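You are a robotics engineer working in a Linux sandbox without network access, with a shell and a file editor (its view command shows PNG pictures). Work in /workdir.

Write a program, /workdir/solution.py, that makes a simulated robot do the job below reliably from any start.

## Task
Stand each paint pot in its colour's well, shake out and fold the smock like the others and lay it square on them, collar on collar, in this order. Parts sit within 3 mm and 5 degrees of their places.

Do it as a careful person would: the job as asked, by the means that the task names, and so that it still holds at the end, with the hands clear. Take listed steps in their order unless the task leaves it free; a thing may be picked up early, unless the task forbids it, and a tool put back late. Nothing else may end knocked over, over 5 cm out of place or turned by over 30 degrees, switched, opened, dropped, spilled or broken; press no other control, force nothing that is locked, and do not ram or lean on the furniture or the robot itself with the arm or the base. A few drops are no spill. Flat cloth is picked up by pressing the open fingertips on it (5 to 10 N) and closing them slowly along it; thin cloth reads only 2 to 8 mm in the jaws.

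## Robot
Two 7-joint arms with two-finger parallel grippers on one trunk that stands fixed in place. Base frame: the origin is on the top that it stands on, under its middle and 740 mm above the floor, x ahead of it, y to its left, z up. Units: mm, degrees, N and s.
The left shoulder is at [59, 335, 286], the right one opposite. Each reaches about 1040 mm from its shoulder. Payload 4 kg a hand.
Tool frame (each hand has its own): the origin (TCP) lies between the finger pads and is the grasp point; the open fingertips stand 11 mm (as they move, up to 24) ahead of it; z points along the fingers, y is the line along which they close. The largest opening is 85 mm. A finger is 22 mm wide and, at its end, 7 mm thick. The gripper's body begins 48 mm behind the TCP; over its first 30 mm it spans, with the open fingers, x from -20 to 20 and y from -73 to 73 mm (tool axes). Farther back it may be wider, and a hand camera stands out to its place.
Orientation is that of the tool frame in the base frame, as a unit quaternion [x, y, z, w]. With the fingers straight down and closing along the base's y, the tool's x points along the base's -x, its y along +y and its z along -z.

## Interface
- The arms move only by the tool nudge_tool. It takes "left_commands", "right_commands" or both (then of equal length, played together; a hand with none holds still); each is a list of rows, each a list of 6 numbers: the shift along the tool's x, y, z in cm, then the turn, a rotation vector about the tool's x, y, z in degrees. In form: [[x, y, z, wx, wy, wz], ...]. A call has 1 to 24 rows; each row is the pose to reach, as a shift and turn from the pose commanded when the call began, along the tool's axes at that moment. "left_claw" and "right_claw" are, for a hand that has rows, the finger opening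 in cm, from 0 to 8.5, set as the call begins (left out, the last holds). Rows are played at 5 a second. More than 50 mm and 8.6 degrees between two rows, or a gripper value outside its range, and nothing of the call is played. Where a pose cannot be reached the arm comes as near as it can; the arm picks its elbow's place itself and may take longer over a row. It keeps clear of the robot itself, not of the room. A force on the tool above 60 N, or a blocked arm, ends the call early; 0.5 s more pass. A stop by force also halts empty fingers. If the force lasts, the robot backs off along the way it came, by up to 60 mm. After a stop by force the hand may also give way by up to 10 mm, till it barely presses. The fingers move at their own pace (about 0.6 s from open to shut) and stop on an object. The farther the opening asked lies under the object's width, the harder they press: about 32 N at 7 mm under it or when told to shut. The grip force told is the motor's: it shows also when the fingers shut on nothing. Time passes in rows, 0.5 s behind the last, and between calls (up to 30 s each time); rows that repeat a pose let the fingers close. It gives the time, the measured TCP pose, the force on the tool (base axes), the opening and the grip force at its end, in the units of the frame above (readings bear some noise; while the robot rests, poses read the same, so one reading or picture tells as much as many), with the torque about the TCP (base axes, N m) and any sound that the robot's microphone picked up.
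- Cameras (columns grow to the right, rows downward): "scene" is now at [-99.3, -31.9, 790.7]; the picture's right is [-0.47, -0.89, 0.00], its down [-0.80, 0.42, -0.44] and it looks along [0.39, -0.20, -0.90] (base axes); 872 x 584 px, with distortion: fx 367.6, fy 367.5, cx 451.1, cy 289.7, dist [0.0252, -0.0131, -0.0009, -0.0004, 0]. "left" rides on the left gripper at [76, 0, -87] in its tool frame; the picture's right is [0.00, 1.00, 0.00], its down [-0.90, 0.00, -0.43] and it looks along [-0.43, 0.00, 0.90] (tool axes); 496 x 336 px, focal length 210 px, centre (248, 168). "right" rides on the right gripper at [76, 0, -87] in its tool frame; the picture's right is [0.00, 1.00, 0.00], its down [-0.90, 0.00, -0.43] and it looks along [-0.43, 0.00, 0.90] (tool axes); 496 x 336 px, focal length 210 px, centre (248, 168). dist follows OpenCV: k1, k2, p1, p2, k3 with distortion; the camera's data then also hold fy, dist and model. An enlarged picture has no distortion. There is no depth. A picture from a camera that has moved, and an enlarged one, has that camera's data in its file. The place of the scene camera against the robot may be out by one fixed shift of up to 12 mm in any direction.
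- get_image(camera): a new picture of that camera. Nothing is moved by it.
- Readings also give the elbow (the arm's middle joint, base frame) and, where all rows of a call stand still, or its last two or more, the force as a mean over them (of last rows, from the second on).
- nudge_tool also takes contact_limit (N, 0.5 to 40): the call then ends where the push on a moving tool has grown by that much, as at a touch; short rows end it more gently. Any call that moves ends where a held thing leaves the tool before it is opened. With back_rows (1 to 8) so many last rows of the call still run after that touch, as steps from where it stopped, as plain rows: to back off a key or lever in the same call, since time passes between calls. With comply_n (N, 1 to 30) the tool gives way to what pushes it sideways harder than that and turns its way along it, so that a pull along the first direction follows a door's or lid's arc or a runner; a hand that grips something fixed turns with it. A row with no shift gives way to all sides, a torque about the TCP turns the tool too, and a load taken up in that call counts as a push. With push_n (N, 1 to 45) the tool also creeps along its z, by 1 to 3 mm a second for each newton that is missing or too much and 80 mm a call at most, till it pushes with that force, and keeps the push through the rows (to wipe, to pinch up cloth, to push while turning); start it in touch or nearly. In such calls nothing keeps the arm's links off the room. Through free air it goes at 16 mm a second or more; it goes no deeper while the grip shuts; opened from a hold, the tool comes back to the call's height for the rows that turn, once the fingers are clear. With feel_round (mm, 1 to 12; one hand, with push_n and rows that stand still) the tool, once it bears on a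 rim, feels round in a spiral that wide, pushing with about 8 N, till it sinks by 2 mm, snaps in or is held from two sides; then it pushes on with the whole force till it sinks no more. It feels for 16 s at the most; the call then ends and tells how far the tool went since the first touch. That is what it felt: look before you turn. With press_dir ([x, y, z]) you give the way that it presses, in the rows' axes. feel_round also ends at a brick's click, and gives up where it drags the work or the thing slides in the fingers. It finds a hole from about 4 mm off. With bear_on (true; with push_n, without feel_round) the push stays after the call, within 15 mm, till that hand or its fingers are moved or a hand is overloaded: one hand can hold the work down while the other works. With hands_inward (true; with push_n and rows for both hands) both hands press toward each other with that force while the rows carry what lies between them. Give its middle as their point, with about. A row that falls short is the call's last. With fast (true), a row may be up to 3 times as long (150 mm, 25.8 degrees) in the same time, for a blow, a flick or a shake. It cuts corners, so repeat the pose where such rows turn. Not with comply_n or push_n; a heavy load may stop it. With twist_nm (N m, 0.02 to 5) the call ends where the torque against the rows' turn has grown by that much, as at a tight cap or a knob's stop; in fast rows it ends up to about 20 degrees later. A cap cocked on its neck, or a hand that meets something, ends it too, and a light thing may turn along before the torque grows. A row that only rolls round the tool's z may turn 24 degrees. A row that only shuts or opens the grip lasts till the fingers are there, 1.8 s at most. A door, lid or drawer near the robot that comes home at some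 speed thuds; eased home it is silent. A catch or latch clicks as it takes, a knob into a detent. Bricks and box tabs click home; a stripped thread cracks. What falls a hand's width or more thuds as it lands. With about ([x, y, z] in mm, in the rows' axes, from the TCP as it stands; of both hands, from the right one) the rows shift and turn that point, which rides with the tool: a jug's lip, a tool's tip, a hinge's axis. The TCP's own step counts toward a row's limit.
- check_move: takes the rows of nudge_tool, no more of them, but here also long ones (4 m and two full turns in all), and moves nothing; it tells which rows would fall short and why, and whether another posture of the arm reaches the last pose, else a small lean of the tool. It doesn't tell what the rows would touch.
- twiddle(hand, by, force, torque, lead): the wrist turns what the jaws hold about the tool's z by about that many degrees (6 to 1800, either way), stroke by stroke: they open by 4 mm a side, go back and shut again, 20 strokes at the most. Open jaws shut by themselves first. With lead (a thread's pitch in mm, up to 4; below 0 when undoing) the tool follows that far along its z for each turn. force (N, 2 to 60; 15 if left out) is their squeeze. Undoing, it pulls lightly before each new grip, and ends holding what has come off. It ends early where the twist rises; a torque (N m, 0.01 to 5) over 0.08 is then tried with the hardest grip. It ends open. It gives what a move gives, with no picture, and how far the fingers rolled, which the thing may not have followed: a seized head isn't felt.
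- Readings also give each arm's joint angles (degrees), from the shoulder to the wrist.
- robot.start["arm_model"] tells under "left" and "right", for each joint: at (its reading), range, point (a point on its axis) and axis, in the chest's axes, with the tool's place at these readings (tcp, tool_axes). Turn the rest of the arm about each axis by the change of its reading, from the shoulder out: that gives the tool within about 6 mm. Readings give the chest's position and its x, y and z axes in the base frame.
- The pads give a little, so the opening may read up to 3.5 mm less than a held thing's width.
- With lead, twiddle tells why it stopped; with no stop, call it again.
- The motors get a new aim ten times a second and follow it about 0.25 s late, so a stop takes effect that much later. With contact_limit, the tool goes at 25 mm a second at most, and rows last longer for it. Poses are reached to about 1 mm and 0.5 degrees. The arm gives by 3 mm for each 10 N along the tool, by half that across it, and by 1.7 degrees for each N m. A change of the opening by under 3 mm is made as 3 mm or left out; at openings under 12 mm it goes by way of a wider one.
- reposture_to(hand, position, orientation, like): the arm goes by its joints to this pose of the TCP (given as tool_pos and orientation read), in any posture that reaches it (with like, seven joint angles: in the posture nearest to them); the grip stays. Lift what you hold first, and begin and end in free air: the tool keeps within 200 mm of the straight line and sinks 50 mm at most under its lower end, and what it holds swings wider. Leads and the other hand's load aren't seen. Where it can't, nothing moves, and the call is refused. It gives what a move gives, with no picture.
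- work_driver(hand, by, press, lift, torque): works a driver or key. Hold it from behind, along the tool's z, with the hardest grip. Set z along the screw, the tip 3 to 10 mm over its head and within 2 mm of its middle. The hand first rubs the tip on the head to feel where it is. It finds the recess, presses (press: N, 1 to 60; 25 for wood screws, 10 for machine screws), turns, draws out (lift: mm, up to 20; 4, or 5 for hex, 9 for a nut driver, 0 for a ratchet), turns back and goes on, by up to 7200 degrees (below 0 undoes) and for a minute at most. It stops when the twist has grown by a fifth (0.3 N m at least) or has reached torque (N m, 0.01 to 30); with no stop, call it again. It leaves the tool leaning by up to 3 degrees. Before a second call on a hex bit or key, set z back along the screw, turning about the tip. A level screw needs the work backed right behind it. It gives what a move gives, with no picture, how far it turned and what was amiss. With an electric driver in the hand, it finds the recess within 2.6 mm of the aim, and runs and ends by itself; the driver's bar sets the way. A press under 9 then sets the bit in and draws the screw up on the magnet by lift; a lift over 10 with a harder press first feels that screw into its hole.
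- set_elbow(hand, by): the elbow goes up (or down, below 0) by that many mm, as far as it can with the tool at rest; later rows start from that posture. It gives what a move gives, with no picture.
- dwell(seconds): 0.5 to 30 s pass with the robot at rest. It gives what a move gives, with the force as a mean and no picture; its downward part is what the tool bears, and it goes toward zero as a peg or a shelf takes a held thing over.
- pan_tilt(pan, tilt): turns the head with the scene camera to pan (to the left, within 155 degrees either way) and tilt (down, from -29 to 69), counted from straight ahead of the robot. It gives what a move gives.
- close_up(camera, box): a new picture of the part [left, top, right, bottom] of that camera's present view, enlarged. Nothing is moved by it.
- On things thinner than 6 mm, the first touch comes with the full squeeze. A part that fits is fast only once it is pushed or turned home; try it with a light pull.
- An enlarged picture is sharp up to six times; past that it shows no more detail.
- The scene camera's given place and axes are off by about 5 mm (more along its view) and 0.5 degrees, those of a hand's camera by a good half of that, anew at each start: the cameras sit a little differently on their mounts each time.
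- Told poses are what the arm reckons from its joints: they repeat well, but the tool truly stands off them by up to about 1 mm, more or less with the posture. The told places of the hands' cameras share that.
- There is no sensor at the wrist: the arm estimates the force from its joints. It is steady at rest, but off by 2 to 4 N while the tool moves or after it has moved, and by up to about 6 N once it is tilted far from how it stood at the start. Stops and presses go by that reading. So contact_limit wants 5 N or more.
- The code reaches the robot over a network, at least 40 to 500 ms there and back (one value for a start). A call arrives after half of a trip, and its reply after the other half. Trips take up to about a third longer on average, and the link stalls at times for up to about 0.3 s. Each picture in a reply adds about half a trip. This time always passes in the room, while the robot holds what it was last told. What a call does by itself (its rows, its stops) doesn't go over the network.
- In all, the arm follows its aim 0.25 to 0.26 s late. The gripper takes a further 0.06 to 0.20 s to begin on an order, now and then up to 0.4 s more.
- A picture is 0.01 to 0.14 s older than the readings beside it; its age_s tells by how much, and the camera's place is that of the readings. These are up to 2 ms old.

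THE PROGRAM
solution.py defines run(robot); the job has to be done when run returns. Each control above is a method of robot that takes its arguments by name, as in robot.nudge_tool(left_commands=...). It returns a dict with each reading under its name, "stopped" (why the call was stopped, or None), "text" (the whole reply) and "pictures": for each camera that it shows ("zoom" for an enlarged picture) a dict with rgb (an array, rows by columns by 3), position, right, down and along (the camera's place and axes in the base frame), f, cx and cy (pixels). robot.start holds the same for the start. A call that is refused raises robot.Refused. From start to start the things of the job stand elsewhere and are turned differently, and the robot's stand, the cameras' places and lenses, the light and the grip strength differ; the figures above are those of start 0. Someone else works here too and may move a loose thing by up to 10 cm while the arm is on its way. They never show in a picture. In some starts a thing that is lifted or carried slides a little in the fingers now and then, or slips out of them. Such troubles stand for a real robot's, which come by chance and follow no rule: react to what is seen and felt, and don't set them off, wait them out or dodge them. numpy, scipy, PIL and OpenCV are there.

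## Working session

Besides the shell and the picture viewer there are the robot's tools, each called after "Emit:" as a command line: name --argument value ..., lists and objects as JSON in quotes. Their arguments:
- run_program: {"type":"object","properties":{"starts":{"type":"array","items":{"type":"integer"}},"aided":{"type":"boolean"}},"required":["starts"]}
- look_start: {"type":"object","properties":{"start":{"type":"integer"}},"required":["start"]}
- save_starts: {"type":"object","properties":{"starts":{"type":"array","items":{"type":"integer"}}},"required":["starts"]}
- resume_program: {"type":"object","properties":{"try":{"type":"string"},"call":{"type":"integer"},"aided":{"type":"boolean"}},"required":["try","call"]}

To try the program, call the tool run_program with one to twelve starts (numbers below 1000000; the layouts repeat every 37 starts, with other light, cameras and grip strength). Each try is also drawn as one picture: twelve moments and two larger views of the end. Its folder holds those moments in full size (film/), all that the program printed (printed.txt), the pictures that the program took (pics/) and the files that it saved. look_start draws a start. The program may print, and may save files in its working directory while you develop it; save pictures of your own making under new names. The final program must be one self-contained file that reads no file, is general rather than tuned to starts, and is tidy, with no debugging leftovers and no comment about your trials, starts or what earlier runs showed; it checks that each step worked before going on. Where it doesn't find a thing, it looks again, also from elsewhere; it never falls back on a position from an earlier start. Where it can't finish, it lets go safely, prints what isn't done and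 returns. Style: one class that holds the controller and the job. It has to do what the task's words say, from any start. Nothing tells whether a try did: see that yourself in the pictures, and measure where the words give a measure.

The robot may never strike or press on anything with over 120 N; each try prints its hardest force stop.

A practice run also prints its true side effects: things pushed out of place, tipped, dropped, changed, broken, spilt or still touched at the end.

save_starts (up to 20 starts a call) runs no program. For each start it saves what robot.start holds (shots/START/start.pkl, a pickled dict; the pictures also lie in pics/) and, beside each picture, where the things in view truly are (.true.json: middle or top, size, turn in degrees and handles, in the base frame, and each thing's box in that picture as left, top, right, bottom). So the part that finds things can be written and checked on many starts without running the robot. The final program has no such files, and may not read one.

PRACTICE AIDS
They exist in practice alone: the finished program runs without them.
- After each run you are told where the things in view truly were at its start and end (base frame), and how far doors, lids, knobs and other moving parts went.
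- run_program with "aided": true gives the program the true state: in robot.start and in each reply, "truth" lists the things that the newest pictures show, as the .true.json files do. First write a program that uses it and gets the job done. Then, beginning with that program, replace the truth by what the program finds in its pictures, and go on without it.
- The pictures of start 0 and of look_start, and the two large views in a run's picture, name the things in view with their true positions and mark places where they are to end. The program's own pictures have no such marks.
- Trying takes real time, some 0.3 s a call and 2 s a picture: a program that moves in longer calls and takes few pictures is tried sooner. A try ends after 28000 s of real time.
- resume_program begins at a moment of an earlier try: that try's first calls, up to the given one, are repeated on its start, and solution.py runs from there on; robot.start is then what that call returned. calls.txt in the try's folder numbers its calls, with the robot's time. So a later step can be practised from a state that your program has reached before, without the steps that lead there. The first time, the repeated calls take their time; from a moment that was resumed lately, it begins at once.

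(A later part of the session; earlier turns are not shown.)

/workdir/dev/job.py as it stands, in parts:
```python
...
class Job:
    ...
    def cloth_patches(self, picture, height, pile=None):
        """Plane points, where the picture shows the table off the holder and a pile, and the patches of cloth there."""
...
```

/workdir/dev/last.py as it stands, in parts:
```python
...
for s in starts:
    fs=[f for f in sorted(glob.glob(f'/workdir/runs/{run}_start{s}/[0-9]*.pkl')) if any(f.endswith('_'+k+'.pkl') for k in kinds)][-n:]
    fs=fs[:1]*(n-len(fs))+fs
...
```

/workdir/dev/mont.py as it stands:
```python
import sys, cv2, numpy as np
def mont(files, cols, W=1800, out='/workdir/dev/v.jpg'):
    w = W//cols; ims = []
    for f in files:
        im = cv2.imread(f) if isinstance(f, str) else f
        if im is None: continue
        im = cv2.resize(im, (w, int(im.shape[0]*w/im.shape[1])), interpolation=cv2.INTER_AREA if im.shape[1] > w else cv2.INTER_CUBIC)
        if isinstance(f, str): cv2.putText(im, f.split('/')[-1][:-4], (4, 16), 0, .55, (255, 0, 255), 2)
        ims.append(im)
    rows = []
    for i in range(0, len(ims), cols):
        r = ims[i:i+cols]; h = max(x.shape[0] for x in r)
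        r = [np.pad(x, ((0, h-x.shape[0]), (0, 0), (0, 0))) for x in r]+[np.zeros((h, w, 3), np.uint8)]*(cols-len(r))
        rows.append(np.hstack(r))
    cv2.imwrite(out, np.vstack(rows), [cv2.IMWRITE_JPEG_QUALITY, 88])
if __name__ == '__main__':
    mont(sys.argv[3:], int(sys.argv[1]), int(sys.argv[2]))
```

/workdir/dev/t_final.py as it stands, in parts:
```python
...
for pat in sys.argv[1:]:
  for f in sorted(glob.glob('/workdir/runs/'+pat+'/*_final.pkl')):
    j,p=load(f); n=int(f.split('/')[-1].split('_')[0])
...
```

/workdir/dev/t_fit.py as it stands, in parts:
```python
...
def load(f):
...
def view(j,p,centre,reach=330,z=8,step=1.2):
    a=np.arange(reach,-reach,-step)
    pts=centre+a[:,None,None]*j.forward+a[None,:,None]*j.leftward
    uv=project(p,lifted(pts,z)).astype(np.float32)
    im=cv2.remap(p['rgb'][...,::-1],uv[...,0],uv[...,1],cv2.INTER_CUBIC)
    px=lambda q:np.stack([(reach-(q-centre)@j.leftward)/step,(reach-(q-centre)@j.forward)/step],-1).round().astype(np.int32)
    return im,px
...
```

```bash
cd /workdir; grep -n -E "NOTE (seat|rim|held|ring|route|pot )" runs/041_start19/log.txt | cut -c1-200 | sed -n 20,100p; tail -1 runs/041_start19/log.txt | cut -c1-3000
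```

```text
41:NOTE ring black [317.2 -40.1  27. ] 0.74 0.78
49:NOTE ring red [259.3 -45.6  27. ] 0.79 0.87
50:NOTE ring orange [318.4  70.3  27. ] 0.73 0.96
51:NOTE ring green [258.7  70.   27. ] 0.83 0.78
52:NOTE ring blue [259.  12.  27.] 0.86 0.8
53:NOTE ring black [319.1 -45.4  27. ] 0.87 0.83
58:NOTE ring red [259.1 -43.8  27. ] 0.73 0.89
59:NOTE ring orange [318.5  72.2  27. ] 0.67 0.97
60:NOTE ring green [258.5  71.9  27. ] 0.79 0.81
61:NOTE ring blue [258.8  14.1  27. ] 0.8 0.85
62:NOTE ring black [319.1 -43.5  27. ] 0.84 0.84
67:NOTE ring red [257.3 -43.7  27. ] 0.76 0.87
68:NOTE ring orange [316.5  72.1  27. ] 0.7 0.96
69:NOTE ring green [256.8  71.8  27. ] 0.82 0.82
70:NOTE ring blue [257.  14.  27.] 0.83 0.86
71:NOTE ring black [317.1 -43.5  27. ] 0.85 0.81
78:NOTE ring red [259.  -43.9  27. ] 0.76 0.84
79:NOTE ring orange [318.1  71.7  27. ] 0.65 0.94
80:NOTE ring green [258.4  71.4  27. ] 0.84 0.8
81:NOTE ring blue [258.7  13.7  27. ] 0.85 0.83
82:NOTE ring black [318.8 -43.7  27. ] 0.86 0.87
91:NOTE pot orange [414.5  12.7  55.5] 0.78 [416.9  16.3  19.6 103.7] 0.31
92:NOTE route orange 0.121235549865123 right [array([414.5,  12.7,  36. ,  45. ,   0. ,   0. ]), array([317.4,  71.3,  44.5,  60. ,   0. ,   0. ]), 38, True]
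105:NOTE ring orange [317.8  70.9  27. ] 0.74 0.94
107:NOTE held orange [0.1 0. ] 0.71
111:NOTE seat orange [ 0.3 -0.3 27.9  0.2 -0.4  0. ]
147:NOTE seated orange [  1.3   1.8 -14. ] 0.47
154:NOTE seated orange [ 4.9 -4.  -4.2] 0.72
159:NOTE pot blue [430.6 -68.2  55. ] 0.85 [434.3 -67.3   3.7 106.1] 0.39
160:NOTE route blue 0.1888065439049721 right [array([430.6, -68.2,  36. ,  30. ,   0. ,   0. ]), array([262. ,  14. ,  44.5,  60. ,   0. ,   0. ]), 38, True]
173:NOTE ring blue [257.5  13.   27. ] 0.85 0.81
175:NOTE held blue [-0.2  0. ] 0.76
183:NOTE seat blue [ 0.  -0.1 -0.8  0.   0.1  0.1]
192:NOTE seated blue [ 2.2 -0.3 -2.8] 0.81
197:NOTE pot black [479.8  21.   55.8] 0.92 [486.   22.7   4.3 283.5] 0.42
198:NOTE route black 0.29533797340699364 right [array([479.8,  21. ,  36. ,  45. ,   0. ,   0. ]), array([316. , -38. ,  44.5,  45. ,   0. ,   0. ]), 38, True]
211:NOTE ring black [317.4 -45.4  27. ] 0.84 0.9
213:NOTE held black [-0.3  0. ] 0.77
221:NOTE seat black [-0.   0.2 -0.3  0.2  0.   0. ]
230:NOTE seated black [ 2.3 -1.2 -2. ] 0.78
235:NOTE pot red [466.9 176.5  45.8] 0.91 [465.1 182.2  20.8  89.4] 0.34
236:NOTE route red 0.5422888459041322 right [array([466.9, 176.5,  27. ,  45. ,   0. ,   0. ]), array([260. , -44. ,  44.5,  45. ,   0. ,   0. ]), 38, True]
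249:NOTE ring red [257.3 -45.6  27. ] 0.74 0.91
251:NOTE held red [0. 0.] 0.82
259:NOTE seat red [ 0.5  0.1  0.6 -0.1  0.1  0. ]
268:NOTE seated red [ 1.9 -1.3 -1.8] 0.7
276:NOTE pot green [565.2 -74.6  42.2] 0.45 [562.3 -77.6  18.3   4.7] 0.72
277:NOTE route green 37.83286836840655 right [array([562.3, -77.6,  11.7,   4.7,   0. ,   0. ]), array([ 352.4, -235.2,   11.7,   15. ,    0. ,    0. ]), 37, False]
301:NOTE pot green [ 349.4 -228.7   45. ] 0.45 [ 354.1 -236.    18.9   15.9] 0.73
302:NOTE route green 15.258895582444362 right [array([ 359. , -234.6,   11.9,   15.9,  -33.7,   -9.6]), array([ 389.9, -225.7,   27.6,   75. ,   14.2,   53.1]), 38, False]
328:NOTE pot green [ 386.9 -233.3   47.2] 0.71 [ 384.4 -225.8   50.8  108.8] 0.35
329:NOTE route green 0.17707957538832392 right [array([ 386.9, -233.3,   27. ,   15. ,    0. ,    0. ]), array([257.3,  71. ,  44.5,  60. ,   0. ,   0. ]), 38, True]
342:NOTE ring green [257.9  70.5  27. ] 0.79 0.87
344:NOTE held green [-0.4  0. ] 0.8
352:NOTE seat green [-0.1 -0.3  0.2  0.1  0.1  0.1]
361:NOTE seated green [ 2.3 -0.5 -3.5] 0.77
732:NOTE seated red [ 1.9 -3.1 -2.8] 0.7
737:NOTE seated orange [ -2.4   4.8 -12.5] 0.58
742:NOTE seated orange [ 4.1 -3.6 -7. ] 0.74
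747:NOTE seated green [ 0.2 -2.8 -3. ] 0.77
752:NOTE seated blue [-0.1 -1.8 -1.8] 0.85
757:NOTE seated black [ 3.4 -2.1 -3. ] 0.8
789:NOTE seated orange [-0.3  3.1  0.2] 0.47
TRUTH end [{'name': 'paint pot', 'centre': [259.0, -44.0, 40.0], 'size': [38.0, 38.0, 45.0], 'yaw': 177.0, 'tilt': 0, 'foot_top_z': [17.0, 62.0]}, {'name': 'paint pot', 'centre': [259.0, 14.0, 40.0], 'size': [38.0, 38.0, 45.0], 'yaw': -129.0, 'tilt': 0, 'foot_top_z': [17.0, 62.0]}, {'name': 'paint pot', 'centre': [259.0, 72.0, 40.0], 'size': [38.0, 38.0, 45.0], 'yaw': 130.0, 'tilt': 0, 'foot_top_z': [17.0, 62.0]}, {'name': 'paint pot', 'centre': [320.0, -44.0, 40.0], 'size': [38.0, 38.0, 45.0], 'yaw': -123.0, 'tilt': 0, 'foot_top_z': [17.0, 62.0]}, {'name': 'paint pot', 'centre': [320.0, 66.0, 41.0], 'size': [38.0, 38.0, 45.0], 'yaw': 174.0, 'tilt': 70, 'foot_top_z': [8.0, 73.0]}, {'name': 'yellow painting smock', 'centre': [411.0, -722.0, 63.0], 'corners': [[521.0, -793.0, 61.0], [486.0, -608.0, 72.0], [287.0, -677.0, 66.0], [342.0, -862.0, 48.0]], 'top_z': 89.0, 'own_corners': [[329.0, -845.0, 54.0], [325.0, -686.0, 68.0], [374.0, -689.0, 63.0], [356.0, -713.0, 82.0]], 'lies_open': 0.3, 'neck': [302.0, -741.0, 52.0]}]
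```

```bash
cd /workdir; grep -n -i -E "force on|stopped|blocked|overload" runs/041_start22/log.txt | cut -c1-260 | grep -v "contact" | head -30; echo; grep -n -B8 -A12 "161.7, -255.9" runs/041_start20/log.txt | cut -c1-260
```

```text
158:[67] nudge_tool  real=2.3/96 t=108.9 stopped in row 2 (right hand): it sank and bears again, or is held from two sides; the commanded pose is now the measured one push_n=7 feel_round=3 press_dir=[-0.0, -0.0, 1.0]
253:[114] nudge_tool  real=3.2/155 t=182.9 stopped in row 16 (right hand): the held thing left the tool; the commanded pose is now the measured one 
288:[132] nudge_tool  real=2.3/182 t=218.2 stopped in row 9 (left hand): the arm was blocked (upper arm on something outside); the commanded pose is now the measured one 
293:[134] nudge_tool  real=1.0/185 t=221.2 stopped in row 3 (left hand): the arm was blocked (upper arm on something outside); the commanded pose is now the measured one 
876:[385] nudge_tool  real=14.3/2292 t=755.5 stopped in row 20 (right hand): the force on the tool passed its limit at 60 N (the readings are from after the stop); the commanded pose is now the measured one left_claw=3.0 right_claw=3.0
891:[391] nudge_tool  real=7.0/2339 t=775.4 stopped in row 20 (right hand): the force on the tool passed its limit at 60 N (the readings are from after the stop); the commanded pose is now the measured one left_claw=3.0 right_claw=3.0

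652-      L n=24 [ 395.4 -111.8  296.1    8.9   -7.4   -1.3] w=6.5 F=[-1.7, -0.9, -0.5] q=[63, 40, 34, 50, -27, 99, -46]
653-      R n=24 [ 281.  -136.   299.2   84.4    7.6    2.4] w=5.1 F=[2.3, 1.2, 0.4] q=[-47, -25, -60, 109, -23, 76, 76]
654-[279] nudge_tool  real=56.9/1549 t=554.0  
655-      L n=24 [ 350.5 -127.4  303.5   24.4   -3.    -2.4] w=5.9 F=[-3.2, -5.6, -1.0] q=[74, 35, 40, 60, -26, 93, -65]
656-      R n=24 [ 254.6 -199.7  304.3  -91.7    2.6    2.1] w=4.3 F=[5.5, 4.8, 1.6] q=[-82, -49, -42, 113, -35, 104, -51]
657-[280] nudge_tool  real=39.7/1589 t=557.2  
658-      L n=16 [ 240.5 -180.3  304.5   58.     0.8   -2.9] w=5.9 F=[1.6, -9.4, -0.9] q=[94, 34, 48, 64, -26, 89, -110]
659-      R n=16 [ 224.3 -313.4  305.5 -120.1   -7.     2.6] w=4.1 F=[-1.8, 7.8, -0.9] q=[-79, -27, -45, 114, -17, 94, -82]
660:   SHORT {'left': array([ 161.7, -255.9,  305. ,   60. ,    0. ,    0. ]), 'right': array([ 161.7, -385.4,  305. ,  239.5,    0. ,    0. ])}
661-[281] nudge_tool  real=61.9/1651 t=561.9  
662-      L n=19 [ 387.2 -255.8   74.4   57.7   22.5    5.6] w=5.9 F=[2.8, -7.1, 4.5] q=[90, 65, 51, 56, -24, 67, -114]
663-      R n=19 [ 387.9 -387.6   71.4 -121.6   12.9    9.2] w=4.1 F=[-3.3, 5.4, -0.4] q=[-56, 27, -42, 134, 18, 16, -120]
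664-[282] nudge_tool  real=35.0/1686 t=564.9  left_claw=3.0 right_claw=3.0
665-      L n=2 [ 387.6 -259.8   77.6   58.2   22.7    4.8] w=30.0 F=[2.2, -0.2, 0.1] q=[91, 65, 51, 56, -24, 67, -114]
666-      R n=2 [ 386.2 -383.5   69.8 -120.9   12.7   10.1] w=29.2 F=[-2.1, -0.3, -0.1] q=[-56, 28, -42, 134, 18, 16, -119]
667-[283] nudge_tool  real=24.5/1711 t=567.5  
668-      L n=6 [ 427.3 -254.9  180.1   57.5   22.4    6.5] w=30.0 F=[0.6, -0.9, 0.7] q=[83, 61, 52, 39, -22, 83, -112]
669-      R n=6 [ 428.5 -391.2  182.1 -122.2   13.     8.6] w=29.7 F=[-1.2, 0.5, -0.4] q=[-67, 18, -56, 118, 5, 41, -112]
670-[284] nudge_tool  real=6.8/1718 t=571.6  left_claw=8.5
671-      L n=15 [479.9 360.5 329.9   3.9   0.   -0.1] w=85.3 F=[1.3, -1.3, 0.6] q=[30, 18, 49, 82, -14, 86, 14]
672-[285] set_elbow  real=0.9/1719 t=572.8  hand=right by=250
```

```bash
cd /workdir; sed -n 88,158p runs/041_start19/log.txt | cut -c1-250; echo ......; sed -n 725,800p runs/041_start19/log.txt | cut -c1-250
```

```text
      R n=12 [371.3 -31.7  96.9  43.6   3.6   3.4] w=85.2 F=[1.2, -0.4, -0.2] q=[53, 27, 13, 111, -10, 38, 9]
[33] get_image right real=0.5/45
[34] close_up right real=0.4/45
NOTE pot orange [414.5  12.7  55.5] 0.78 [416.9  16.3  19.6 103.7] 0.31
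NOTE route orange 0.121235549865123 right [array([414.5,  12.7,  36. ,  45. ,   0. ,   0. ]), array([317.4,  71.3,  44.5,  60. ,   0. ,   0. ]), 38, True]
[35] nudge_tool  real=0.9/47 t=60.4  right_claw=5.0
      R n=4 [415.9  12.2  81.3  44.8   0.1   0. ] w=50.0 F=[1.2, -0.2, 0.6] q=[52, 38, 14, 94, -11, 50, 10]
[36] nudge_tool  real=1.3/48 t=61.9  
      R n=4 [413.8  12.9  35.9  45.3  -0.1  -0.4] w=50.0 F=[-0.2, 0.1, 0.7] q=[52, 42, 12, 96, -11, 44, 11]
[37] nudge_tool  real=1.0/49 t=63.6  right_claw=2.9
      R n=2 [413.7  12.9  36.1  45.3  -0.   -0.3] w=37.6 F=[-0.3, 0.0, 0.5] q=[52, 42, 12, 96, -11, 44, 11]
[38] nudge_tool  real=0.9/50 t=65.0  
      R n=4 [414.4  12.4 105.8  44.8   0.1   0. ] w=37.6 F=[1.7, 0.1, -2.6] q=[52, 35, 13, 93, -9, 53, 9]
[39] nudge_tool  real=1.0/51 t=66.5  
      R n=4 [284.1  13.5  96.8  60.2   2.5   4.4] w=37.6 F=[0.3, 0.1, 0.0] q=[63, 25, 9, 115, -7, 36, 11]
[40] get_image right real=0.8/52
[41] close_up right real=0.6/53
NOTE ring orange [317.8  70.9  27. ] 0.74 0.94
[42] close_up right real=0.4/53
NOTE held orange [0.1 0. ] 0.71
[43] nudge_tool  real=1.1/54 t=68.7 stopped in row 4 (right hand): the held thing left the tool; the commanded pose is now the measured one 
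      R n=4 [318.   70.5  72.4  60.2  -0.4   0. ] w=26.0 F=[0.2, -0.1, 0.6] q=[62, 36, 8, 98, -7, 47, 10]
   SHORT {'right': array([317.7,  70.8,  73. ,  60. ,   0. ,   0. ])}
NOTE seat orange [ 0.3 -0.3 27.9  0.2 -0.4  0. ]
[44] nudge_tool  real=0.6/55 t=69.9  right_claw=5.2
      R n=2 [318.2  71.   72.9  60.2  -0.4   0.2] w=52.0 F=[0.3, 0.2, 0.4] q=[62, 36, 8, 98, -7, 47, 10]
[45] nudge_tool  real=0.6/55 t=71.1  
      R n=3 [317.8  70.  112.   60.2  -0.5  -0. ] w=52.0 F=[-0.4, 0.6, -0.6] q=[62, 33, 8, 95, -6, 53, 9]
[46] nudge_tool  real=1.5/57 t=74.6  right_claw=8.5
      R n=14 [ 472.8 -407.5  331.3  -10.7   -0.1    0. ] w=85.2 F=[0.3, 0.6, 0.1] q=[17, 16, 39, 81, -10, 86, 10]
[47] get_image scene real=1.6/59
[48] nudge_tool  real=0.8/59 t=76.7  left_claw=8.5
      L n=5 [372.4 213.3 402.8   0.1   4.7   0.1] w=85.2 F=[0.7, 3.1, -1.3] q=[2, 0, -20, 85, 2, 91, -22]
[49] get_image left real=0.5/60
[50] reposture_to  real=1.1/61 t=79.0  hand=left
      L n=0 [479.7 336.3 329.8   1.    0.1  -0.1] w=85.2 F=[-1.3, -0.6, 0.1] q=[-1, 15, 0, 81, 0, 84, 0]
[51] nudge_tool  real=0.4/62 t=79.8  left_claw=8.5
      L n=1 [480.  336.1 329.9   0.5   0.1   0. ] w=85.2 F=[-1.1, -1.6, -1.3] q=[-1, 15, 0, 81, 0, 85, 0]
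[52] nudge_tool  real=1.3/63 t=81.8  right_claw=8.5
      R n=6 [ 371.5 -187.4  402.6    0.     5.2   -0.3] w=85.2 F=[1.8, -0.4, 0.2] q=[45, 0, 19, 85, 3, 91, -27]
[53] get_image right real=0.4/63
[54] reposture_to  real=1.7/65 t=85.4  hand=right
      R n=0 [ 472.8 -407.4  329.6  -10.6   -0.    -0.1] w=85.2 F=[0.8, 0.5, -0.8] q=[-10, 15, 0, 81, 0, 85, 0]
[55] nudge_tool  real=0.9/66 t=86.2  right_claw=8.5
      R n=1 [ 472.7 -407.2  329.8  -10.4    0.1   -0.1] w=85.2 F=[0.9, 0.5, -0.7] q=[-10, 15, 0, 81, 0, 85, 0]
[56] nudge_tool  real=1.6/68 t=89.2  right_claw=8.5
      R n=11 [194.4 -46.6 405.5  -0.3   5.    0.2] w=85.2 F=[1.0, 0.4, 0.1] q=[25, -1, -43, 85, 4, 94, -68]
[57] get_image right real=0.5/68
[58] reposture_to  real=2.0/70 t=93.7  hand=right
      R n=0 [ 472.9 -407.   330.1  -10.3   -0.2    0.1] w=85.2 F=[1.0, 0.4, -0.4] q=[-12, 15, -2, 80, 0, 85, 0]
[59] nudge_tool  real=0.9/71 t=94.5  right_claw=8.5
      R n=1 [ 473.1 -407.3  329.8  -10.8    0.2   -0.1] w=85.2 F=[0.7, 0.3, -0.6] q=[-12, 15, -1, 81, 0, 84, 0]
[60] nudge_tool  real=1.8/73 t=98.3  right_claw=8.5
      R n=12 [256.7  12.1 442.8  -0.    5.2   0.1] w=85.2 F=[-0.4, 0.4, -1.0] q=[39, 13, -34, 65, 12, 102, -70]
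[61] get_image right real=0.4/73
[62] nudge_tool  real=1.1/75 t=100.8  right_claw=8.5
      R n=8 [237.1  48.3 133.   55.8   2.7   3.9] w=85.2 F=[-0.9, -0.6, 0.7] q=[38, 27, -38, 109, 25, 47, -33]
[63] get_image right real=0.9/75
[64] close_up right real=0.4/76
NOTE seated orange [  1.3   1.8 -14. ] 0.47
[65] set_elbow  real=0.7/77 t=102.4  hand=right by=250
      R n=0 [237.4  48.3 133.   55.7   2.8   4. ] w=85.2 F=[-0.4, -0.6, 1.1] q=[43, 25, -30, 109, 20, 45, -28]
[66] nudge_tool  real=0.6/77 t=103.7  right_claw=8.5
      R n=3 [347.  -24.4 131.8  55.8   2.7   4.3] w=85.2 F=[0.3, 0.6, 1.3] q=[23, 26, -31, 109, 17, 45, -7]
[67] get_image right real=0.4/78
[68] close_up right real=0.4/78
NOTE seated orange [ 4.9 -4.  -4.2] 0.72
[69] nudge_tool  real=1.3/80 t=106.4  right_claw=8.5
      R n=4 [ 382.2 -103.9   98.7   35.1    4.     2.9] w=85.2 F=[0.0, 1.2, 0.8] q=[18, 25, -22, 117, 16, 36, -16]
[70] get_image right real=0.8/81
[71] close_up right real=0.4/81
......
[315] nudge_tool  real=3.3/1833 t=610.3  right_claw=8.5
      R n=17 [254.9   8.3 442.8  -0.    4.9   0.1] w=85.2 F=[1.6, -0.3, 0.0] q=[42, 12, -30, 66, 11, 102, -68]
[316] get_image right real=0.5/1834
[317] nudge_tool  real=3.0/1837 t=613.6  right_claw=8.5
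      R n=8 [175.4 -49.9 131.7  55.3   3.1   3.8] w=85.2 F=[1.7, -0.4, -0.8] q=[39, 12, -35, 128, 14, 38, -29]
[318] get_image right real=0.5/1837
[319] close_up right real=0.4/1838
NOTE seated red [ 1.9 -3.1 -2.8] 0.7
[320] nudge_tool  real=1.1/1839 t=615.3  right_claw=8.5
      R n=3 [238.6  48.6 133.   55.8   2.6   4.1] w=85.2 F=[1.4, -1.9, 0.2] q=[42, 25, -31, 109, 20, 45, -28]
[321] get_image right real=0.5/1839
[322] close_up right real=0.5/1840
NOTE seated orange [ -2.4   4.8 -12.5] 0.58
[323] nudge_tool  real=2.4/1842 t=617.6  right_claw=8.5
      R n=3 [345.2 -23.5 132.9  55.8   2.7   4.3] w=85.2 F=[-0.1, -1.4, 0.4] q=[23, 25, -31, 109, 18, 45, -7]
[324] get_image right real=0.5/1843
[325] close_up right real=0.4/1843
NOTE seated orange [ 4.1 -3.6 -7. ] 0.74
[326] nudge_tool  real=1.4/1844 t=619.6  right_claw=8.5
      R n=5 [178.4  53.4 132.4  63.6   2.7   4.4] w=85.2 F=[2.4, -1.2, -0.4] q=[50, 24, -32, 113, 21, 44, -30]
[327] get_image right real=0.5/1845
[328] close_up right real=0.4/1845
NOTE seated green [ 0.2 -2.8 -3. ] 0.77
[329] nudge_tool  real=0.8/1846 t=620.9  right_claw=8.5
      R n=2 [177.5   0.6 133.5  60.3   2.5   4.6] w=85.2 F=[1.1, -1.0, -0.3] q=[44, 18, -33, 121, 17, 40, -28]
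[330] get_image right real=0.5/1847
[331] close_up right real=0.4/1847
NOTE seated blue [-0.1 -1.8 -1.8] 0.85
[332] nudge_tool  real=1.1/1848 t=622.3  right_claw=8.5
      R n=2 [233.7 -40.5 132.2  47.6   2.9   3.7] w=85.2 F=[-0.2, -0.9, 0.1] q=[35, 16, -29, 123, 14, 39, -26]
[333] get_image right real=0.4/1849
[334] close_up right real=0.5/1849
NOTE seated black [ 3.4 -2.1 -3. ] 0.8
[335] nudge_tool  real=2.4/1852 t=625.5  right_claw=8.5
      R n=11 [ 471.2 -410.   331.3  -11.1    0.2   -0.3] w=85.2 F=[0.4, -0.6, 1.2] q=[-10, 14, 1, 81, 0, 84, 0]
[336] get_image scene real=1.4/1853
[337] nudge_tool  real=1.4/1854 t=627.4  left_claw=8.5
      L n=5 [374.  210.4 402.7   0.1   5.    0.2] w=85.2 F=[0.3, 2.4, 0.3] q=[1, 0, -21, 85, 2, 91, -23]
[338] get_image left real=0.5/1855
[339] reposture_to  real=2.0/1857 t=630.3  hand=left
      L n=0 [479.6 335.9 330.8   0.9   0.1   0.2] w=85.2 F=[2.3, 0.4, -0.1] q=[-1, 15, 0, 81, 0, 85, 0]
[340] nudge_tool  real=0.7/1858 t=631.1  left_claw=8.5
      L n=1 [479.7 336.  329.7   0.9  -0.2  -0.2] w=85.2 F=[1.5, -0.4, 0.7] q=[-2, 15, 0, 80, 0, 85, 0]
[341] nudge_tool  real=2.4/1860 t=633.6  right_claw=8.5
      R n=6 [ 376.  -189.8  403.9    0.1    4.8    0.3] w=85.2 F=[0.3, 0.3, 0.1] q=[11, 1, -15, 83, 2, 91, -26]
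[342] get_image right real=0.5/1861
[343] reposture_to  real=2.2/1863 t=636.7  hand=right
      R n=0 [ 472.7 -408.9  329.8  -10.8   -0.2    0. ] w=85.2 F=[1.5, -0.9, 0.3] q=[-11, 15, 1, 80, 0, 85, 0]
[344] nudge_tool  real=0.7/1863 t=637.5  right_claw=8.5
      R n=1 [ 472.5 -409.7  329.9  -10.8    0.2   -0.2] w=85.2 F=[1.2, -0.4, -0.2] q=[-10, 14, 1, 81, 0, 84, 0]
[345] nudge_tool  real=2.8/1866 t=641.1  right_claw=8.5
      R n=11 [196.1 -49.  404.3  -0.1   5.    0.3] w=85.2 F=[0.4, -0.6, 0.1] q=[24, -1, -43, 85, 4, 93, -67]
[346] get_image right real=0.6/1867
[347] reposture_to  real=4.2/1871 t=646.2  hand=right
      R n=0 [ 472.  -409.7  329.8  -10.9   -0.2   -0.1] w=85.2 F=[1.7, 0.9, 0.2] q=[-12, 15, -2, 80, 0, 85, 0]
[348] nudge_tool  real=0.7/1872 t=647.0  right_claw=8.5
      R n=1 [ 472.7 -408.7  330.7  -10.9    0.4    0.1] w=85.2 F=[1.2, 0.6, 0.4] q=[-12, 14, -2, 81, 0, 84, 0]
[349] nudge_tool  real=2.8/1875 t=650.8  right_claw=8.5
      R n=12 [258.3   9.5 442.8  -0.1   4.8  -0.1] w=85.2 F=[-0.1, -1.4, 0.8] q=[39, 13, -34, 65, 12, 103, -70]
[350] get_image right real=0.7/1875
[351] nudge_tool  real=1.8/1877 t=653.3  right_claw=8.5
      R n=8 [239.   49.6 132.5  56.    3.    4.2] w=85.2 F=[1.3, -0.7, -0.9] q=[38, 27, -38, 109, 25, 46, -33]
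[352] get_image right real=0.5/1878
[353] close_up right real=0.4/1878
NOTE seated orange [-0.3  3.1  0.2] 0.47
[354] set_elbow  real=1.3/1880 t=654.9  hand=right by=250
      R n=0 [238.6  49.6 132.5  55.8   3.    4.3] w=85.2 F=[0.8, -0.7, -1.1] q=[44, 25, -30, 110, 19, 45, -28]
[355] nudge_tool  real=3.2/1883 t=658.8  right_claw=8.5
      R n=13 [ 473.6 -407.7  330.2  -10.4   -0.2   -0.1] w=85.2 F=[2.4, -1.5, 0.5] q=[-12, 15, -1, 80, 0, 85, 0]
TRUTH end [{'name': 'paint pot', 'centre': [259.0, -44.0, 40.0], 'size': [38.0, 38.0, 45.0], 'yaw': 177.0, 'tilt': 0, 'foot_top_z': [17.0, 62.0]}, {'name': 'paint pot', 'centre': [259.0, 14.0, 40.0], 'size': [38.0, 38.0, 45.0], 'yaw': -129.0, 'tilt':
```

```bash
cd /workdir; sed -n 236,310p runs/041_start22/log.txt | cut -c1-250; echo ......; sed -n 865,895p runs/041_start22/log.txt | cut -c1-250; echo ....; sed -n 625,660p runs/041_start20/log.txt | cut -c1-250
```

```text
[105] get_image right real=0.4/142
[106] close_up right real=0.4/143
NOTE seated red [-2.  -1.1 -1.2] 0.71
[107] nudge_tool  real=1.4/144 t=170.1  right_claw=8.5
      R n=9 [ 403.7 -147.1   97.8   27.8    4.5    2.4] w=85.3 F=[-2.4, -1.0, -0.3] q=[23, 23, -6, 118, 4, 34, -4]
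[108] get_image right real=0.4/145
[109] close_up right real=0.4/145
NOTE pot blue [ 466.9 -111.7   35.5] 0.46 [ 462.5 -114.3   19.8    5.8] 0.79
NOTE route blue 12.33098989047391 right [array([ 467.5, -113.8,   11.9,    5.8,  -34.8,   -3.5]), array([324.1, 170.5,  27.6,  60. ,  27.5,  47.6]), 38, False]
[110] nudge_tool  real=1.5/147 t=173.3  right_claw=5.0
      R n=10 [ 492.4 -110.5   47.9    6.3  -35.2   -3.8] w=49.9 F=[0.5, 1.9, 1.9] q=[20, 66, -2, 49, -7, 99, -14]
[111] nudge_tool  real=1.3/148 t=174.6  
      R n=4 [ 467.1 -114.1   11.9    5.5  -34.6   -3.6] w=49.9 F=[1.1, 0.9, 2.0] q=[21, 65, -2, 59, -7, 89, -14]
[112] nudge_tool  real=1.5/150 t=176.5  right_claw=2.9
      R n=2 [ 468.2 -114.7   12.1    5.5  -34.6   -3.5] w=37.2 F=[1.2, 1.8, 2.4] q=[20, 65, -2, 59, -7, 89, -14]
[113] nudge_tool  real=2.2/152 t=179.1  
      R n=10 [ 326.9 -113.2  105.1    6.   -34.8   -3.5] w=37.2 F=[-0.7, 1.5, 0.1] q=[24, 43, -5, 90, -10, 79, -18]
[114] nudge_tool  real=3.2/155 t=182.9 stopped in row 16 (right hand): the held thing left the tool; the commanded pose is now the measured one 
      R n=16 [323.4 170.   55.3  60.1  27.3  47.4] w=26.5 F=[-1.6, -1.4, 0.4] q=[52, 51, -16, 135, -10, -61, 14]
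   SHORT {'right': array([324.1, 170.5,  56.6,  60. ,  27.5,  47.6])}
[115] nudge_tool  real=1.3/157 t=184.1  right_claw=5.2
      R n=2 [323.4 169.9  55.2  60.1  27.3  47.4] w=52.0 F=[-1.4, -1.1, -0.1] q=[52, 51, -16, 135, -10, -61, 14]
[116] nudge_tool  real=0.7/157 t=185.3  
      R n=3 [306.4 141.5 104.7  60.1  26.3  45.5] w=52.0 F=[-1.6, -1.9, -0.6] q=[52, 39, -17, 140, -14, -52, 14]
[117] nudge_tool  real=0.6/158 t=186.2  
      R n=2 [306.6 141.7 180.9  60.1  26.3  45.5] w=52.0 F=[-0.5, -0.6, -1.3] q=[50, 23, -18, 137, -18, -33, 16]
[118] reposture_to  real=3.5/161 t=192.9  hand=right
      R n=0 [ 442.4 -503.2  329.9  -24.1    0.    -0. ] w=52.0 F=[-0.7, 0.2, -0.9] q=[-22, 15, 3, 81, -1, 85, 1]
[119] nudge_tool  real=1.1/162 t=193.7  right_claw=8.5
      R n=1 [ 443.4 -502.5  329.9  -24.6    0.    -0. ] w=85.3 F=[-1.9, 0.0, 0.2] q=[-22, 15, 3, 81, -1, 85, 1]
[120] get_image scene real=1.2/164
[121] nudge_tool  real=2.9/167 t=198.1  right_claw=8.5
      R n=16 [272.9  64.6  97.7  61.4   2.3   4.4] w=85.3 F=[-1.7, -0.8, 1.0] q=[41, 32, -29, 107, 23, 42, -22]
[122] get_image right real=0.5/168
[123] close_up right real=0.5/168
NOTE pot blue [304.2 130.   53.5] 0.43 [306.5 127.1  18.1 244.5] 0.74
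[124] nudge_tool  real=2.5/171 t=202.4  right_claw=8.5
      R n=16 [ 443.8 -503.2  331.4  -24.2    0.     0.2] w=85.3 F=[-1.0, 1.2, -0.1] q=[-22, 15, 3, 80, -1, 85, 1]
[125] nudge_tool  real=1.7/173 t=205.3  left_claw=8.5
      L n=8 [252.7 172.2 101.  -39.3   2.2  -2.1] w=85.3 F=[-1.9, -0.9, -0.2] q=[21, 10, -20, 139, 7, 29, -7]
[126] get_image left real=1.0/174
[127] close_up left real=0.6/174
NOTE pot blue [304.8 118.7  29.2] 0.45 [308.5 125.6  17.2 245.6] 0.76
NOTE route blue 16.94172836272779 left [array([306.4, 121. ,  11.9, 245.6,  14.4,  31.9]), array([319.1, 152.1,  27.6, 270. ,  -0. , -55. ]), 38, False]
[128] nudge_tool  real=2.1/177 t=209.8  left_claw=5.0
      L n=14 [ 295.7   97.2   47.5 -114.6   14.7   32. ] w=50.4 F=[0.4, -0.2, 2.0] q=[53, 46, -24, 108, 42, 67, 10]
[129] nudge_tool  real=0.9/178 t=211.3  
      L n=4 [ 306.2  121.1   12.3 -114.5   14.7   31.9] w=50.4 F=[0.7, -0.4, 1.1] q=[52, 49, -21, 112, 47, 61, 7]
[130] nudge_tool  real=1.0/179 t=213.0  left_claw=2.9
      L n=2 [ 306.1  121.3   13.  -114.    14.3   31.9] w=37.7 F=[0.9, -0.7, 0.8] q=[52, 49, -21, 112, 46, 61, 7]
[131] nudge_tool  real=1.2/180 t=214.7  
      L n=5 [ 306.7  121.3  104.7 -114.5   14.2   31.9] w=37.7 F=[0.7, -0.8, -0.8] q=[49, 37, -25, 110, 39, 71, 17]
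[132] nudge_tool  real=2.3/182 t=218.2 stopped in row 9 (left hand): the arm was blocked (upper arm on something outside); the commanded pose is now the measured one 
      L n=17 [ 307.1  110.   113.  -105.4    6.1  -17.5] w=37.7 F=[-0.5, 0.0, -2.4] q=[-13, 18, -50, 137, 11, 17, 61]
   SHORT {'left': array([319.1, 152.1,  56.6, 270. ,  -0. , -55. ])}
[133] nudge_tool  real=1.1/184 t=219.4  left_claw=5.2
      L n=2 [ 307.1  110.1  113.  -105.4    6.1  -17.5] w=52.5 F=[-0.4, -0.1, -2.0] q=[-13, 18, -51, 137, 11, 17, 61]
[134] nudge_tool  real=1.0/185 t=221.2 stopped in row 3 (left hand): the arm was blocked (upper arm on something outside); the commanded pose is now the measured one 
      L n=3 [ 300.9   97.4  136.1 -107.     6.1  -17.8] w=52.5 F=[-1.7, -1.3, -1.0] q=[-17, 15, -58, 134, 7, 22, 63]
   SHORT {'left': array([ 302.9,  122. ,  151. , -105.4,    6.1,  -17.5])}
[135] nudge_tool  real=1.6/186 t=224.1  left_claw=8.5
      L n=10 [256.3 157.3  97.9 -41.4   3.7  -3.4] w=85.3 F=[-2.0, -2.1, -1.5] q=[17, 12, -27, 139, 12, 26, -13]
[136] get_image left real=0.4/187
[137] nudge_tool  real=0.7/188 t=225.2  left_claw=8.5
      L n=2 [244.5 190.1 102.7 -37.1   0.8  -0.8] w=85.3 F=[0.5, -0.5, -1.0] q=[13, 10, -27, 139, 8, 31, -9]
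[138] get_image left real=0.4/188
[139] close_up left real=0.3/188
NOTE pot blue [303.5 144.2  45.2] 0.79 [305.2 148.3   2.2  -5.6] 0.3
NOTE route blue 0.30685786812784194 left [array([303.5, 144.2,  27. , 330. ,   0. ,  -0. ]), array([156.3, -82.9,  44.5, 285. ,   0. ,  -0. ]), 38, True]
[140] nudge_tool  real=0.9/190 t=227.0  left_claw=5.0
      L n=3 [303.4 144.7  71.3 -29.8  -0.1   0.3] w=50.4 F=[-0.8, -0.6, -1.1] q=[21, 23, -20, 129, 16, 31, -24]
[141] nudge_tool  real=0.8/190 t=228.4  
      L n=4 [303.2 144.3  27.4 -29.9  -0.1   0.1] w=49.9 F=[-1.6, -0.4, -0.9] q=[26, 30, -15, 131, 20, 22, -28]
[142] nudge_tool  real=1.3/192 t=230.3  left_claw=2.9
      L n=2 [303.2 144.3  27.7 -29.9  -0.1   0.1] w=37.7 F=[-1.5, -0.1, -0.9] q=[26, 29, -15, 131, 20, 22, -28]
......
[380] nudge_tool  real=2.6/2271 t=742.8  left_claw=8.5
      L n=16 [476.9 275.2 330.2  -7.3  -0.1  -0.3] w=85.3 F=[-1.5, 0.1, 0.2] q=[29, 16, 31, 81, -8, 85, 8]
[381] nudge_tool  real=2.3/2273 t=745.7  right_claw=8.5
      R n=11 [ 262.  -443.4  443.1   -0.3    4.8    0.1] w=84.8 F=[-1.1, -1.4, -0.5] q=[-30, -13, 2, 88, -2, 101, 32]
[382] get_image right real=0.6/2274
[383] nudge_tool  real=0.6/2274 t=746.6  
      R n=1 [ 262.1 -443.6  442.7   -0.3    4.8    0.2] w=84.8 F=[-1.2, -1.4, -0.5] q=[-31, -13, 2, 88, -2, 101, 32]
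NOTE fit [ 212.5 -327.9  252. ] [-129.1 -182.4] misfit 4.4 panel 43 slant 16 area 681 [-0.6 34.8  9.6 94.7  6.5] True False
NOTE pinch {'left': array([ 351. , -385.6,    7. ,  252. ,   -7.4,  -22.8]), 'right': array([ 280.5, -660.7,    7. ,  217. ,   -0. ,   -0. ])}
[384] reposture_to  real=2.3/2278 t=749.9  hand=right
      R n=0 [ 443.7 -503.   329.3  -24.2    0.1   -0. ] w=84.8 F=[-1.2, -1.0, 0.9] q=[-25, 15, -1, 81, 0, 84, 0]
[385] nudge_tool  real=14.3/2292 t=755.5 stopped in row 20 (right hand): the force on the tool passed its limit at 60 N (the readings are from after the stop); the commanded pose is now the measured one left_claw=3.0 right_claw=3.0
      L n=20 [ 350.5 -383.9   28.3 -108.    -7.7  -22.4] w=30.4 F=[-2.9, 0.2, 0.2] q=[58, 67, -6, 46, -16, 53, 56]
      R n=20 [ 281.  -663.8   48.5 -143.5   -0.4   -0.7] w=30.4 F=[-0.8, 1.4, 4.8] q=[-39, 33, 23, 115, -20, 36, -68]
   SHORT {'left': array([ 351. , -385.6,   29. ,  252. ,   -7.4,  -22.8]), 'right': array([ 280.5, -660.7,   29. ,  217. ,    0. ,    0. ])}
[386] nudge_tool  real=24.5/2317 t=759.9  left_claw=8.5
      L n=19 [476.1 276.  331.   -7.3   0.2  -0.2] w=84.8 F=[0.5, -1.4, 0.3] q=[27, 15, 27, 82, -7, 85, 7]
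[387] nudge_tool  real=9.2/2326 t=765.3  right_claw=8.5
      R n=24 [ 197.5 -489.6  445.2    0.2    3.8    1.6] w=85.3 F=[-0.1, -1.3, -1.7] q=[-22, -16, 21, 89, 2, 104, 43]
[388] get_image right real=0.8/2327
[389] nudge_tool  real=0.9/2327 t=766.1  
      R n=1 [ 197.5 -489.7  444.7   -0.     3.7    1.7] w=85.3 F=[-0.3, -1.2, -1.8] q=[-22, -16, 21, 89, 2, 104, 43]
NOTE fit [ 213.3 -328.6  252. ] [-132.9 -182.7] misfit 4.3 panel 43 slant 15 area 676 [-0.7 35.1  9.3 94.9  7.1] True False
NOTE pinch {'left': array([ 351.9, -386.4,    7. ,  252. ,   -7.4,  -22.8]), 'right': array([ 281.2, -661.4,    7. ,  217. ,   -0. ,   -0. ])}
[390] reposture_to  real=3.5/2332 t=770.0  hand=right
      R n=0 [ 443.4 -502.8  329.6  -24.     0.1   -0.1] w=85.3 F=[-0.8, 0.0, 1.0] q=[-23, 15, 1, 81, 0, 84, 1]
[391] nudge_tool  real=7.0/2339 t=775.4 stopped in row 20 (right hand): the force on the tool passed its limit at 60 N (the readings are from after the stop); the commanded pose is now the measured one left_claw=3.0 right_claw=3.0
      L n=20 [ 351.8 -386.7   47.8 -108.1   -7.6  -22.6] w=29.9 F=[-3.1, 0.4, -1.9] q=[58, 66, -6, 45, -15, 54, 55]
      R n=20 [ 279.4 -661.    48.7 -143.3    0.2    0.2] w=29.6 F=[-0.5, -0.2, 2.2] q=[-40, 33, 23, 115, -21, 36, -66]
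   SHORT {'left': array([ 351.9, -386.4,   29. ,  252. ,   -7.4,  -22.8]), 'right': array([ 281.2, -661.4,   29. ,  217. ,    0. ,    0. ])}
[392] nudge_tool  real=6.1/2345 t=779.7  left_claw=8.5
....
      R n=1 [331.5 -68.6 442.8  -0.    5.2   0.1] w=85.3 F=[-1.0, -0.8, 0.9] q=[33, 8, -17, 70, 6, 100, -49]
NOTE pinch {'left': array([423. ,  25.1,  20. ,   0. ,   0. ,   0. ]), 'right': array([ 291. ,   25.1,   20. , -180. ,   24. ,    0. ])}
[270] nudge_tool  real=5.2/1371 t=532.8  left_claw=4.5 right_claw=4.5
      L n=24 [424.7  40.5 136.8   0.5  -0.1   0.2] w=45.1 F=[0.0, -0.6, -1.0] q=[62, 33, 37, 96, -22, 59, -18]
      R n=24 [291.5  21.4 143.9 172.4  23.   -0.3] w=45.1 F=[-0.7, 0.3, -0.1] q=[46, 26, -37, 115, 50, 53, 58]
[271] nudge_tool  real=3.2/1374 t=534.1  left_claw=4.5 right_claw=4.5
      L n=3 [423.7  25.4  42.4  -0.3   0.2  -0. ] w=45.1 F=[0.3, 0.0, 0.2] q=[60, 42, 31, 100, -29, 46, -14]
      R n=3 [ 290.6   24.9   41.7 -179.6   23.9    0.3] w=45.1 F=[-0.9, -0.8, 0.7] q=[53, 39, -30, 121, 71, 44, 42]
[272] nudge_tool  real=8.1/1382 t=535.7  contact_limit=10
      L n=3 [423.2  25.   20.   -0.3   0.3  -0. ] w=45.1 F=[-0.2, 0.3, 2.0] q=[60, 44, 31, 101, -31, 43, -13]
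      R n=3 [290.2  24.5  20.7 179.8  23.9   0.1] w=45.1 F=[-1.1, -1.1, 1.3] q=[55, 42, -28, 121, 75, 43, 37]
[273] nudge_tool  real=8.3/1391 t=536.9  push_n=7
      L n=3 [422.8  25.4  15.6   0.2  -0.    0.3] w=45.1 F=[-0.2, -2.4, 1.0] q=[59, 45, 30, 101, -31, 43, -13]
      R n=3 [292.5  25.5  16.2 179.8  23.9   0.1] w=45.1 F=[-1.0, -2.1, 1.4] q=[55, 42, -28, 121, 76, 43, 36]
[274] nudge_tool  real=8.8/1400 t=538.1  push_n=7
      L n=3 [423.2  24.8  11.2   0.2  -0.1   0.2] w=45.1 F=[0.8, -1.1, 3.1] q=[59, 45, 30, 101, -32, 42, -13]
      R n=3 [293.9  25.1  12.6 179.8  23.9   0.1] w=45.1 F=[-0.5, -1.7, 2.0] q=[55, 43, -27, 121, 77, 42, 36]
[275] nudge_tool  real=9.9/1409 t=539.3  push_n=7
      L n=3 [423.2  24.3   9.    0.2  -0.    0.1] w=45.1 F=[-1.0, -0.3, 4.3] q=[59, 46, 30, 101, -32, 42, -12]
      R n=3 [295.7  25.1   9.8 179.8  23.8  -0. ] w=45.6 F=[-1.2, -1.8, 4.0] q=[55, 43, -27, 121, 77, 42, 36]
[276] nudge_tool  real=10.2/1420 t=540.5  push_n=7
      L n=3 [423.3  23.7   7.1   0.1   0.   -0.2] w=45.9 F=[-1.0, -1.5, 7.6] q=[59, 46, 29, 101, -32, 42, -12]
      R n=3 [295.9  25.1   8.9 179.6  23.8  -0.1] w=45.6 F=[-2.3, -1.9, 6.6] q=[55, 43, -27, 121, 77, 42, 36]
[277] nudge_tool  real=17.3/1437 t=542.1  left_claw=0.0 right_claw=0.0 push_n=7
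      L n=2 [425.1  21.7  10.1  -0.    0.3  -0.5] w=6.8 F=[2.4, -4.3, 7.7] q=[59, 45, 29, 101, -32, 41, -12]
      R n=2 [297.6  24.   11.7 179.5  24.4  -0.2] w=5.9 F=[0.2, -4.2, 8.8] q=[55, 43, -27, 121, 77, 43, 36]
[278] nudge_tool  real=54.1/1492 t=548.6  
      L n=24 [ 395.4 -111.8  296.1    8.9   -7.4   -1.3] w=6.5 F=[-1.7, -0.9, -0.5] q=[63, 40, 34, 50, -27, 99, -46]
      R n=24 [ 281.  -136.   299.2   84.4    7.6    2.4] w=5.1 F=[2.3, 1.2, 0.4] q=[-47, -25, -60, 109, -23, 76, 76]
[279] nudge_tool  real=56.9/1549 t=554.0  
      L n=24 [ 350.5 -127.4  303.5   24.4   -3.    -2.4] w=5.9 F=[-3.2, -5.6, -1.0] q=[74, 35, 40, 60, -26, 93, -65]
      R n=24 [ 254.6 -199.7  304.3  -91.7    2.6    2.1] w=4.3 F=[5.5, 4.8, 1.6] q=[-82, -49, -42, 113, -35, 104, -51]
[280] nudge_tool  real=39.7/1589 t=557.2  
      L n=16 [ 240.5 -180.3  304.5   58.     0.8   -2.9] w=5.9 F=[1.6, -9.4, -0.9] q=[94, 34, 48, 64, -26, 89, -110]
      R n=16 [ 224.3 -313.4  305.5 -120.1   -7.     2.6] w=4.1 F=[-1.8, 7.8, -0.9] q=[-79, -27, -45, 114, -17, 94, -82]
   SHORT {'left': array([ 161.7, -255.9,  305. ,   60. ,    0. ,    0. ]), 'right': array([ 161.7, -385.4,  305. ,  239.5,    0. ,    0. ])}
```

```bash
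cd /workdir; cat dev/t_fit.py; for s in 1 8 9 11 19 20 24 28 34 4 22; do echo $s: $(ls runs/041_start$s/*_smock.pkl | tail -5 | xargs -n1 basename); done; grep -h "NOTE pinch" runs/041_start{8,11,22,4,20,1}/log.txt | grep " 20\. " | cut -c1-200
```

```text
import sys,glob,pickle,time
sys.path.insert(0,'/workdir/dev')
from job import *
from mont import mont
np.set_printoptions(precision=0,suppress=True,linewidth=200)
def load(f):
    p=pickle.load(open(f,'rb'))
    run=f.rsplit('/',1)[0]
    memos=sorted(glob.glob(run+'/memo_*.pkl'))
    j=Job.__new__(Job); j.__dict__.update(pickle.load(open(memos[-1],'rb'))); j.state=p['state']
    cam='right'
    t=cv2.GaussianBlur(p['rgb'].astype(np.float32),(0,0),.7)/p['table'][cam]
    if p['rgb'].shape[:2]==(336,496) and abs(p['f']-210)<15: t[int(CLEAR_ROWS*len(t)):]=np.nan
    p['tones']=t
    return j,p
def view(j,p,centre,reach=330,z=8,step=1.2):
    a=np.arange(reach,-reach,-step)
    pts=centre+a[:,None,None]*j.forward+a[None,:,None]*j.leftward
    uv=project(p,lifted(pts,z)).astype(np.float32)
    im=cv2.remap(p['rgb'][...,::-1],uv[...,0],uv[...,1],cv2.INTER_CUBIC)
    px=lambda q:np.stack([(reach-(q-centre)@j.leftward)/step,(reach-(q-centre)@j.forward)/step],-1).round().astype(np.int32)
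    return im,px
def dense(P,n=12):
    return np.vstack([np.linspace(a,b,n) for a,b in zip(P,np.roll(P,-1,0))])
FULL=np.vstack([HALF_OUTLINE,HALF_OUTLINE[::-1]*[-1,1]])
if __name__=='__main__':
    ims=[]
    for pat in sys.argv[3:]:
      for f in sorted(glob.glob('/workdir/runs/'+pat+'.pkl')):
        j,p=load(f)
        points,known,patches=j.cloth_patches(p,8,j.pile); cloth=patches[0]
        t=time.time()
        o=outline_of(points,known,cloth)
        frame,crease,misfit=fit_smock(o,long_sides(points[cloth]))
        print(f[14:],frame,np.array(crease),round(misfit,1),round(time.time()-t,1),'area',cloth.sum()*9//100)
        im,px=view(j,p,points[cloth].mean(0))
        q=placed(dense(FULL),frame); m,past=mirrored(q,*crease); q=np.where(past[:,None]>0,m,q)
        for a in px(o): cv2.circle(im,tuple(a),1,(255,0,0),-1)
        for a in px(q): cv2.circle(im,tuple(a),2,(0,0,255),-1)
        for t in p['truth'] or []:
            if 'own_corners' in t:
                for a in px(np.array(t['own_corners'])[:,:2]): cv2.circle(im,tuple(a),5,(0,255,0),2)
        cv2.putText(im,f.split('runs/')[1][:-4].replace('_start','/')+f' {misfit:.1f}',(4,22),0,.7,(255,0,255),2); ims.append(im)
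    mont(ims,int(sys.argv[1]),int(sys.argv[2]))
1: 188_smock.pkl 209_smock.pkl 223_smock.pkl 239_smock.pkl 251_smock.pkl
8: 207_smock.pkl 228_smock.pkl 244_smock.pkl 259_smock.pkl 272_smock.pkl
9: 185_smock.pkl 206_smock.pkl 221_smock.pkl 238_smock.pkl 249_smock.pkl
11: 287_smock.pkl 308_smock.pkl 323_smock.pkl 339_smock.pkl 352_smock.pkl
19: 225_smock.pkl 246_smock.pkl 261_smock.pkl 277_smock.pkl 289_smock.pkl
20: 364_smock.pkl 384_smock.pkl 398_smock.pkl 414_smock.pkl 427_smock.pkl
24: 201_smock.pkl 221_smock.pkl 233_smock.pkl 249_smock.pkl 274_smock.pkl
28: 231_smock.pkl 250_smock.pkl 262_smock.pkl 278_smock.pkl 296_smock.pkl
34: 377_smock.pkl 396_smock.pkl 411_smock.pkl 428_smock.pkl 440_smock.pkl
4: 348_smock.pkl 368_smock.pkl 382_smock.pkl 398_smock.pkl 411_smock.pkl
22: 422_smock.pkl 426_smock.pkl 433_smock.pkl 464_smock.pkl 495_smock.pkl
NOTE pinch {'left': array([445.6,  16.5,  20. ,   0. ,  -8. ,  -0. ]), 'right': array([304.6,  16.5,  20. ,   0. ,  16. ,   0. ])}
NOTE pinch {'left': array([437.4,  21.4,  20. ,  -1.4, -32. ,   0.8]), 'right': array([296.8,  24.4,  20. ,  -1.4,   0. ,  -0. ])}
NOTE pinch {'left': array([447.5,  27.6,  20. ,   0. , -16. ,  -0. ]), 'right': array([303.5,  21.6,  20. ,   0. ,   8. ,   0. ])}
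NOTE pinch {'left': array([494.1,  59.5,  20. ,   0. , -16. ,  -0. ]), 'right': array([350.1,  59.5,  20. ,   0. ,   8. ,   0. ])}
NOTE pinch {'left': array([423. ,  25.1,  20. ,   0. ,   0. ,   0. ]), 'right': array([ 291. ,   25.1,   20. , -180. ,   24. ,    0. ])}
NOTE pinch {'left': array([436.7,  16.8,  20. ,   0. , -16. ,  -0. ]), 'right': array([292.7,  16.8,  20. ,   0. ,   8. ,   0. ])}
NOTE pinch {'left': array([526. ,  93.1,  20. ,  -0. , -16. ,   0. ]), 'right': array([382. ,  99.1,  20. ,  -0. ,   8. ,  -0. ])}
```

```bash
cd /workdir/dev; cat > t_seq.py <<'E'
"""per run: last lay, strip, package, final, with the true neck (red) and own corners (green)"""
from t_fit import *
ims=[]
run=sys.argv[1]
for s in sys.argv[2].split(','):
    d=f'/workdir/runs/{run}_start{s}'
    fin=sorted(glob.glob(d+'/*_final.pkl'))[-1]; n=int(fin.split('/')[-1].split('_')[0])
    sm=[f for f in sorted(glob.glob(d+'/*_smock.pkl')) if int(f.split('/')[-1].split('_')[0])<n]
    for f,z,reach in ((sm[-4],5,250),(sm[-3],8,250),(sm[-1],22,150),(fin,68,150)):
        j,p=load(f)
        points,known,patches=j.cloth_patches(p,z,None if f==fin else p['pile'])
        c=points[patches[0]].mean(0)
        im,px=view(j,p,c,reach,z,reach/275)
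        for t in p['truth'] or []:
            if 'own_corners' in t:
                for a in px(np.array(t['own_corners'])[:,:2]): cv2.circle(im,tuple(a),4,(0,255,0),2)
                cv2.circle(im,tuple(px(np.array(t['neck'][:2]))),4,(0,0,255),2)
        cv2.putText(im,f.split('runs/')[1][:-4].replace('_start','/'),(4,22),0,.7,(255,0,255),2); ims.append(im)
mont(ims,4,int(sys.argv[3]) if len(sys.argv)>3 else 1800)
E
python t_seq.py 041 1,4,20,19
```

```text
(no output)
```

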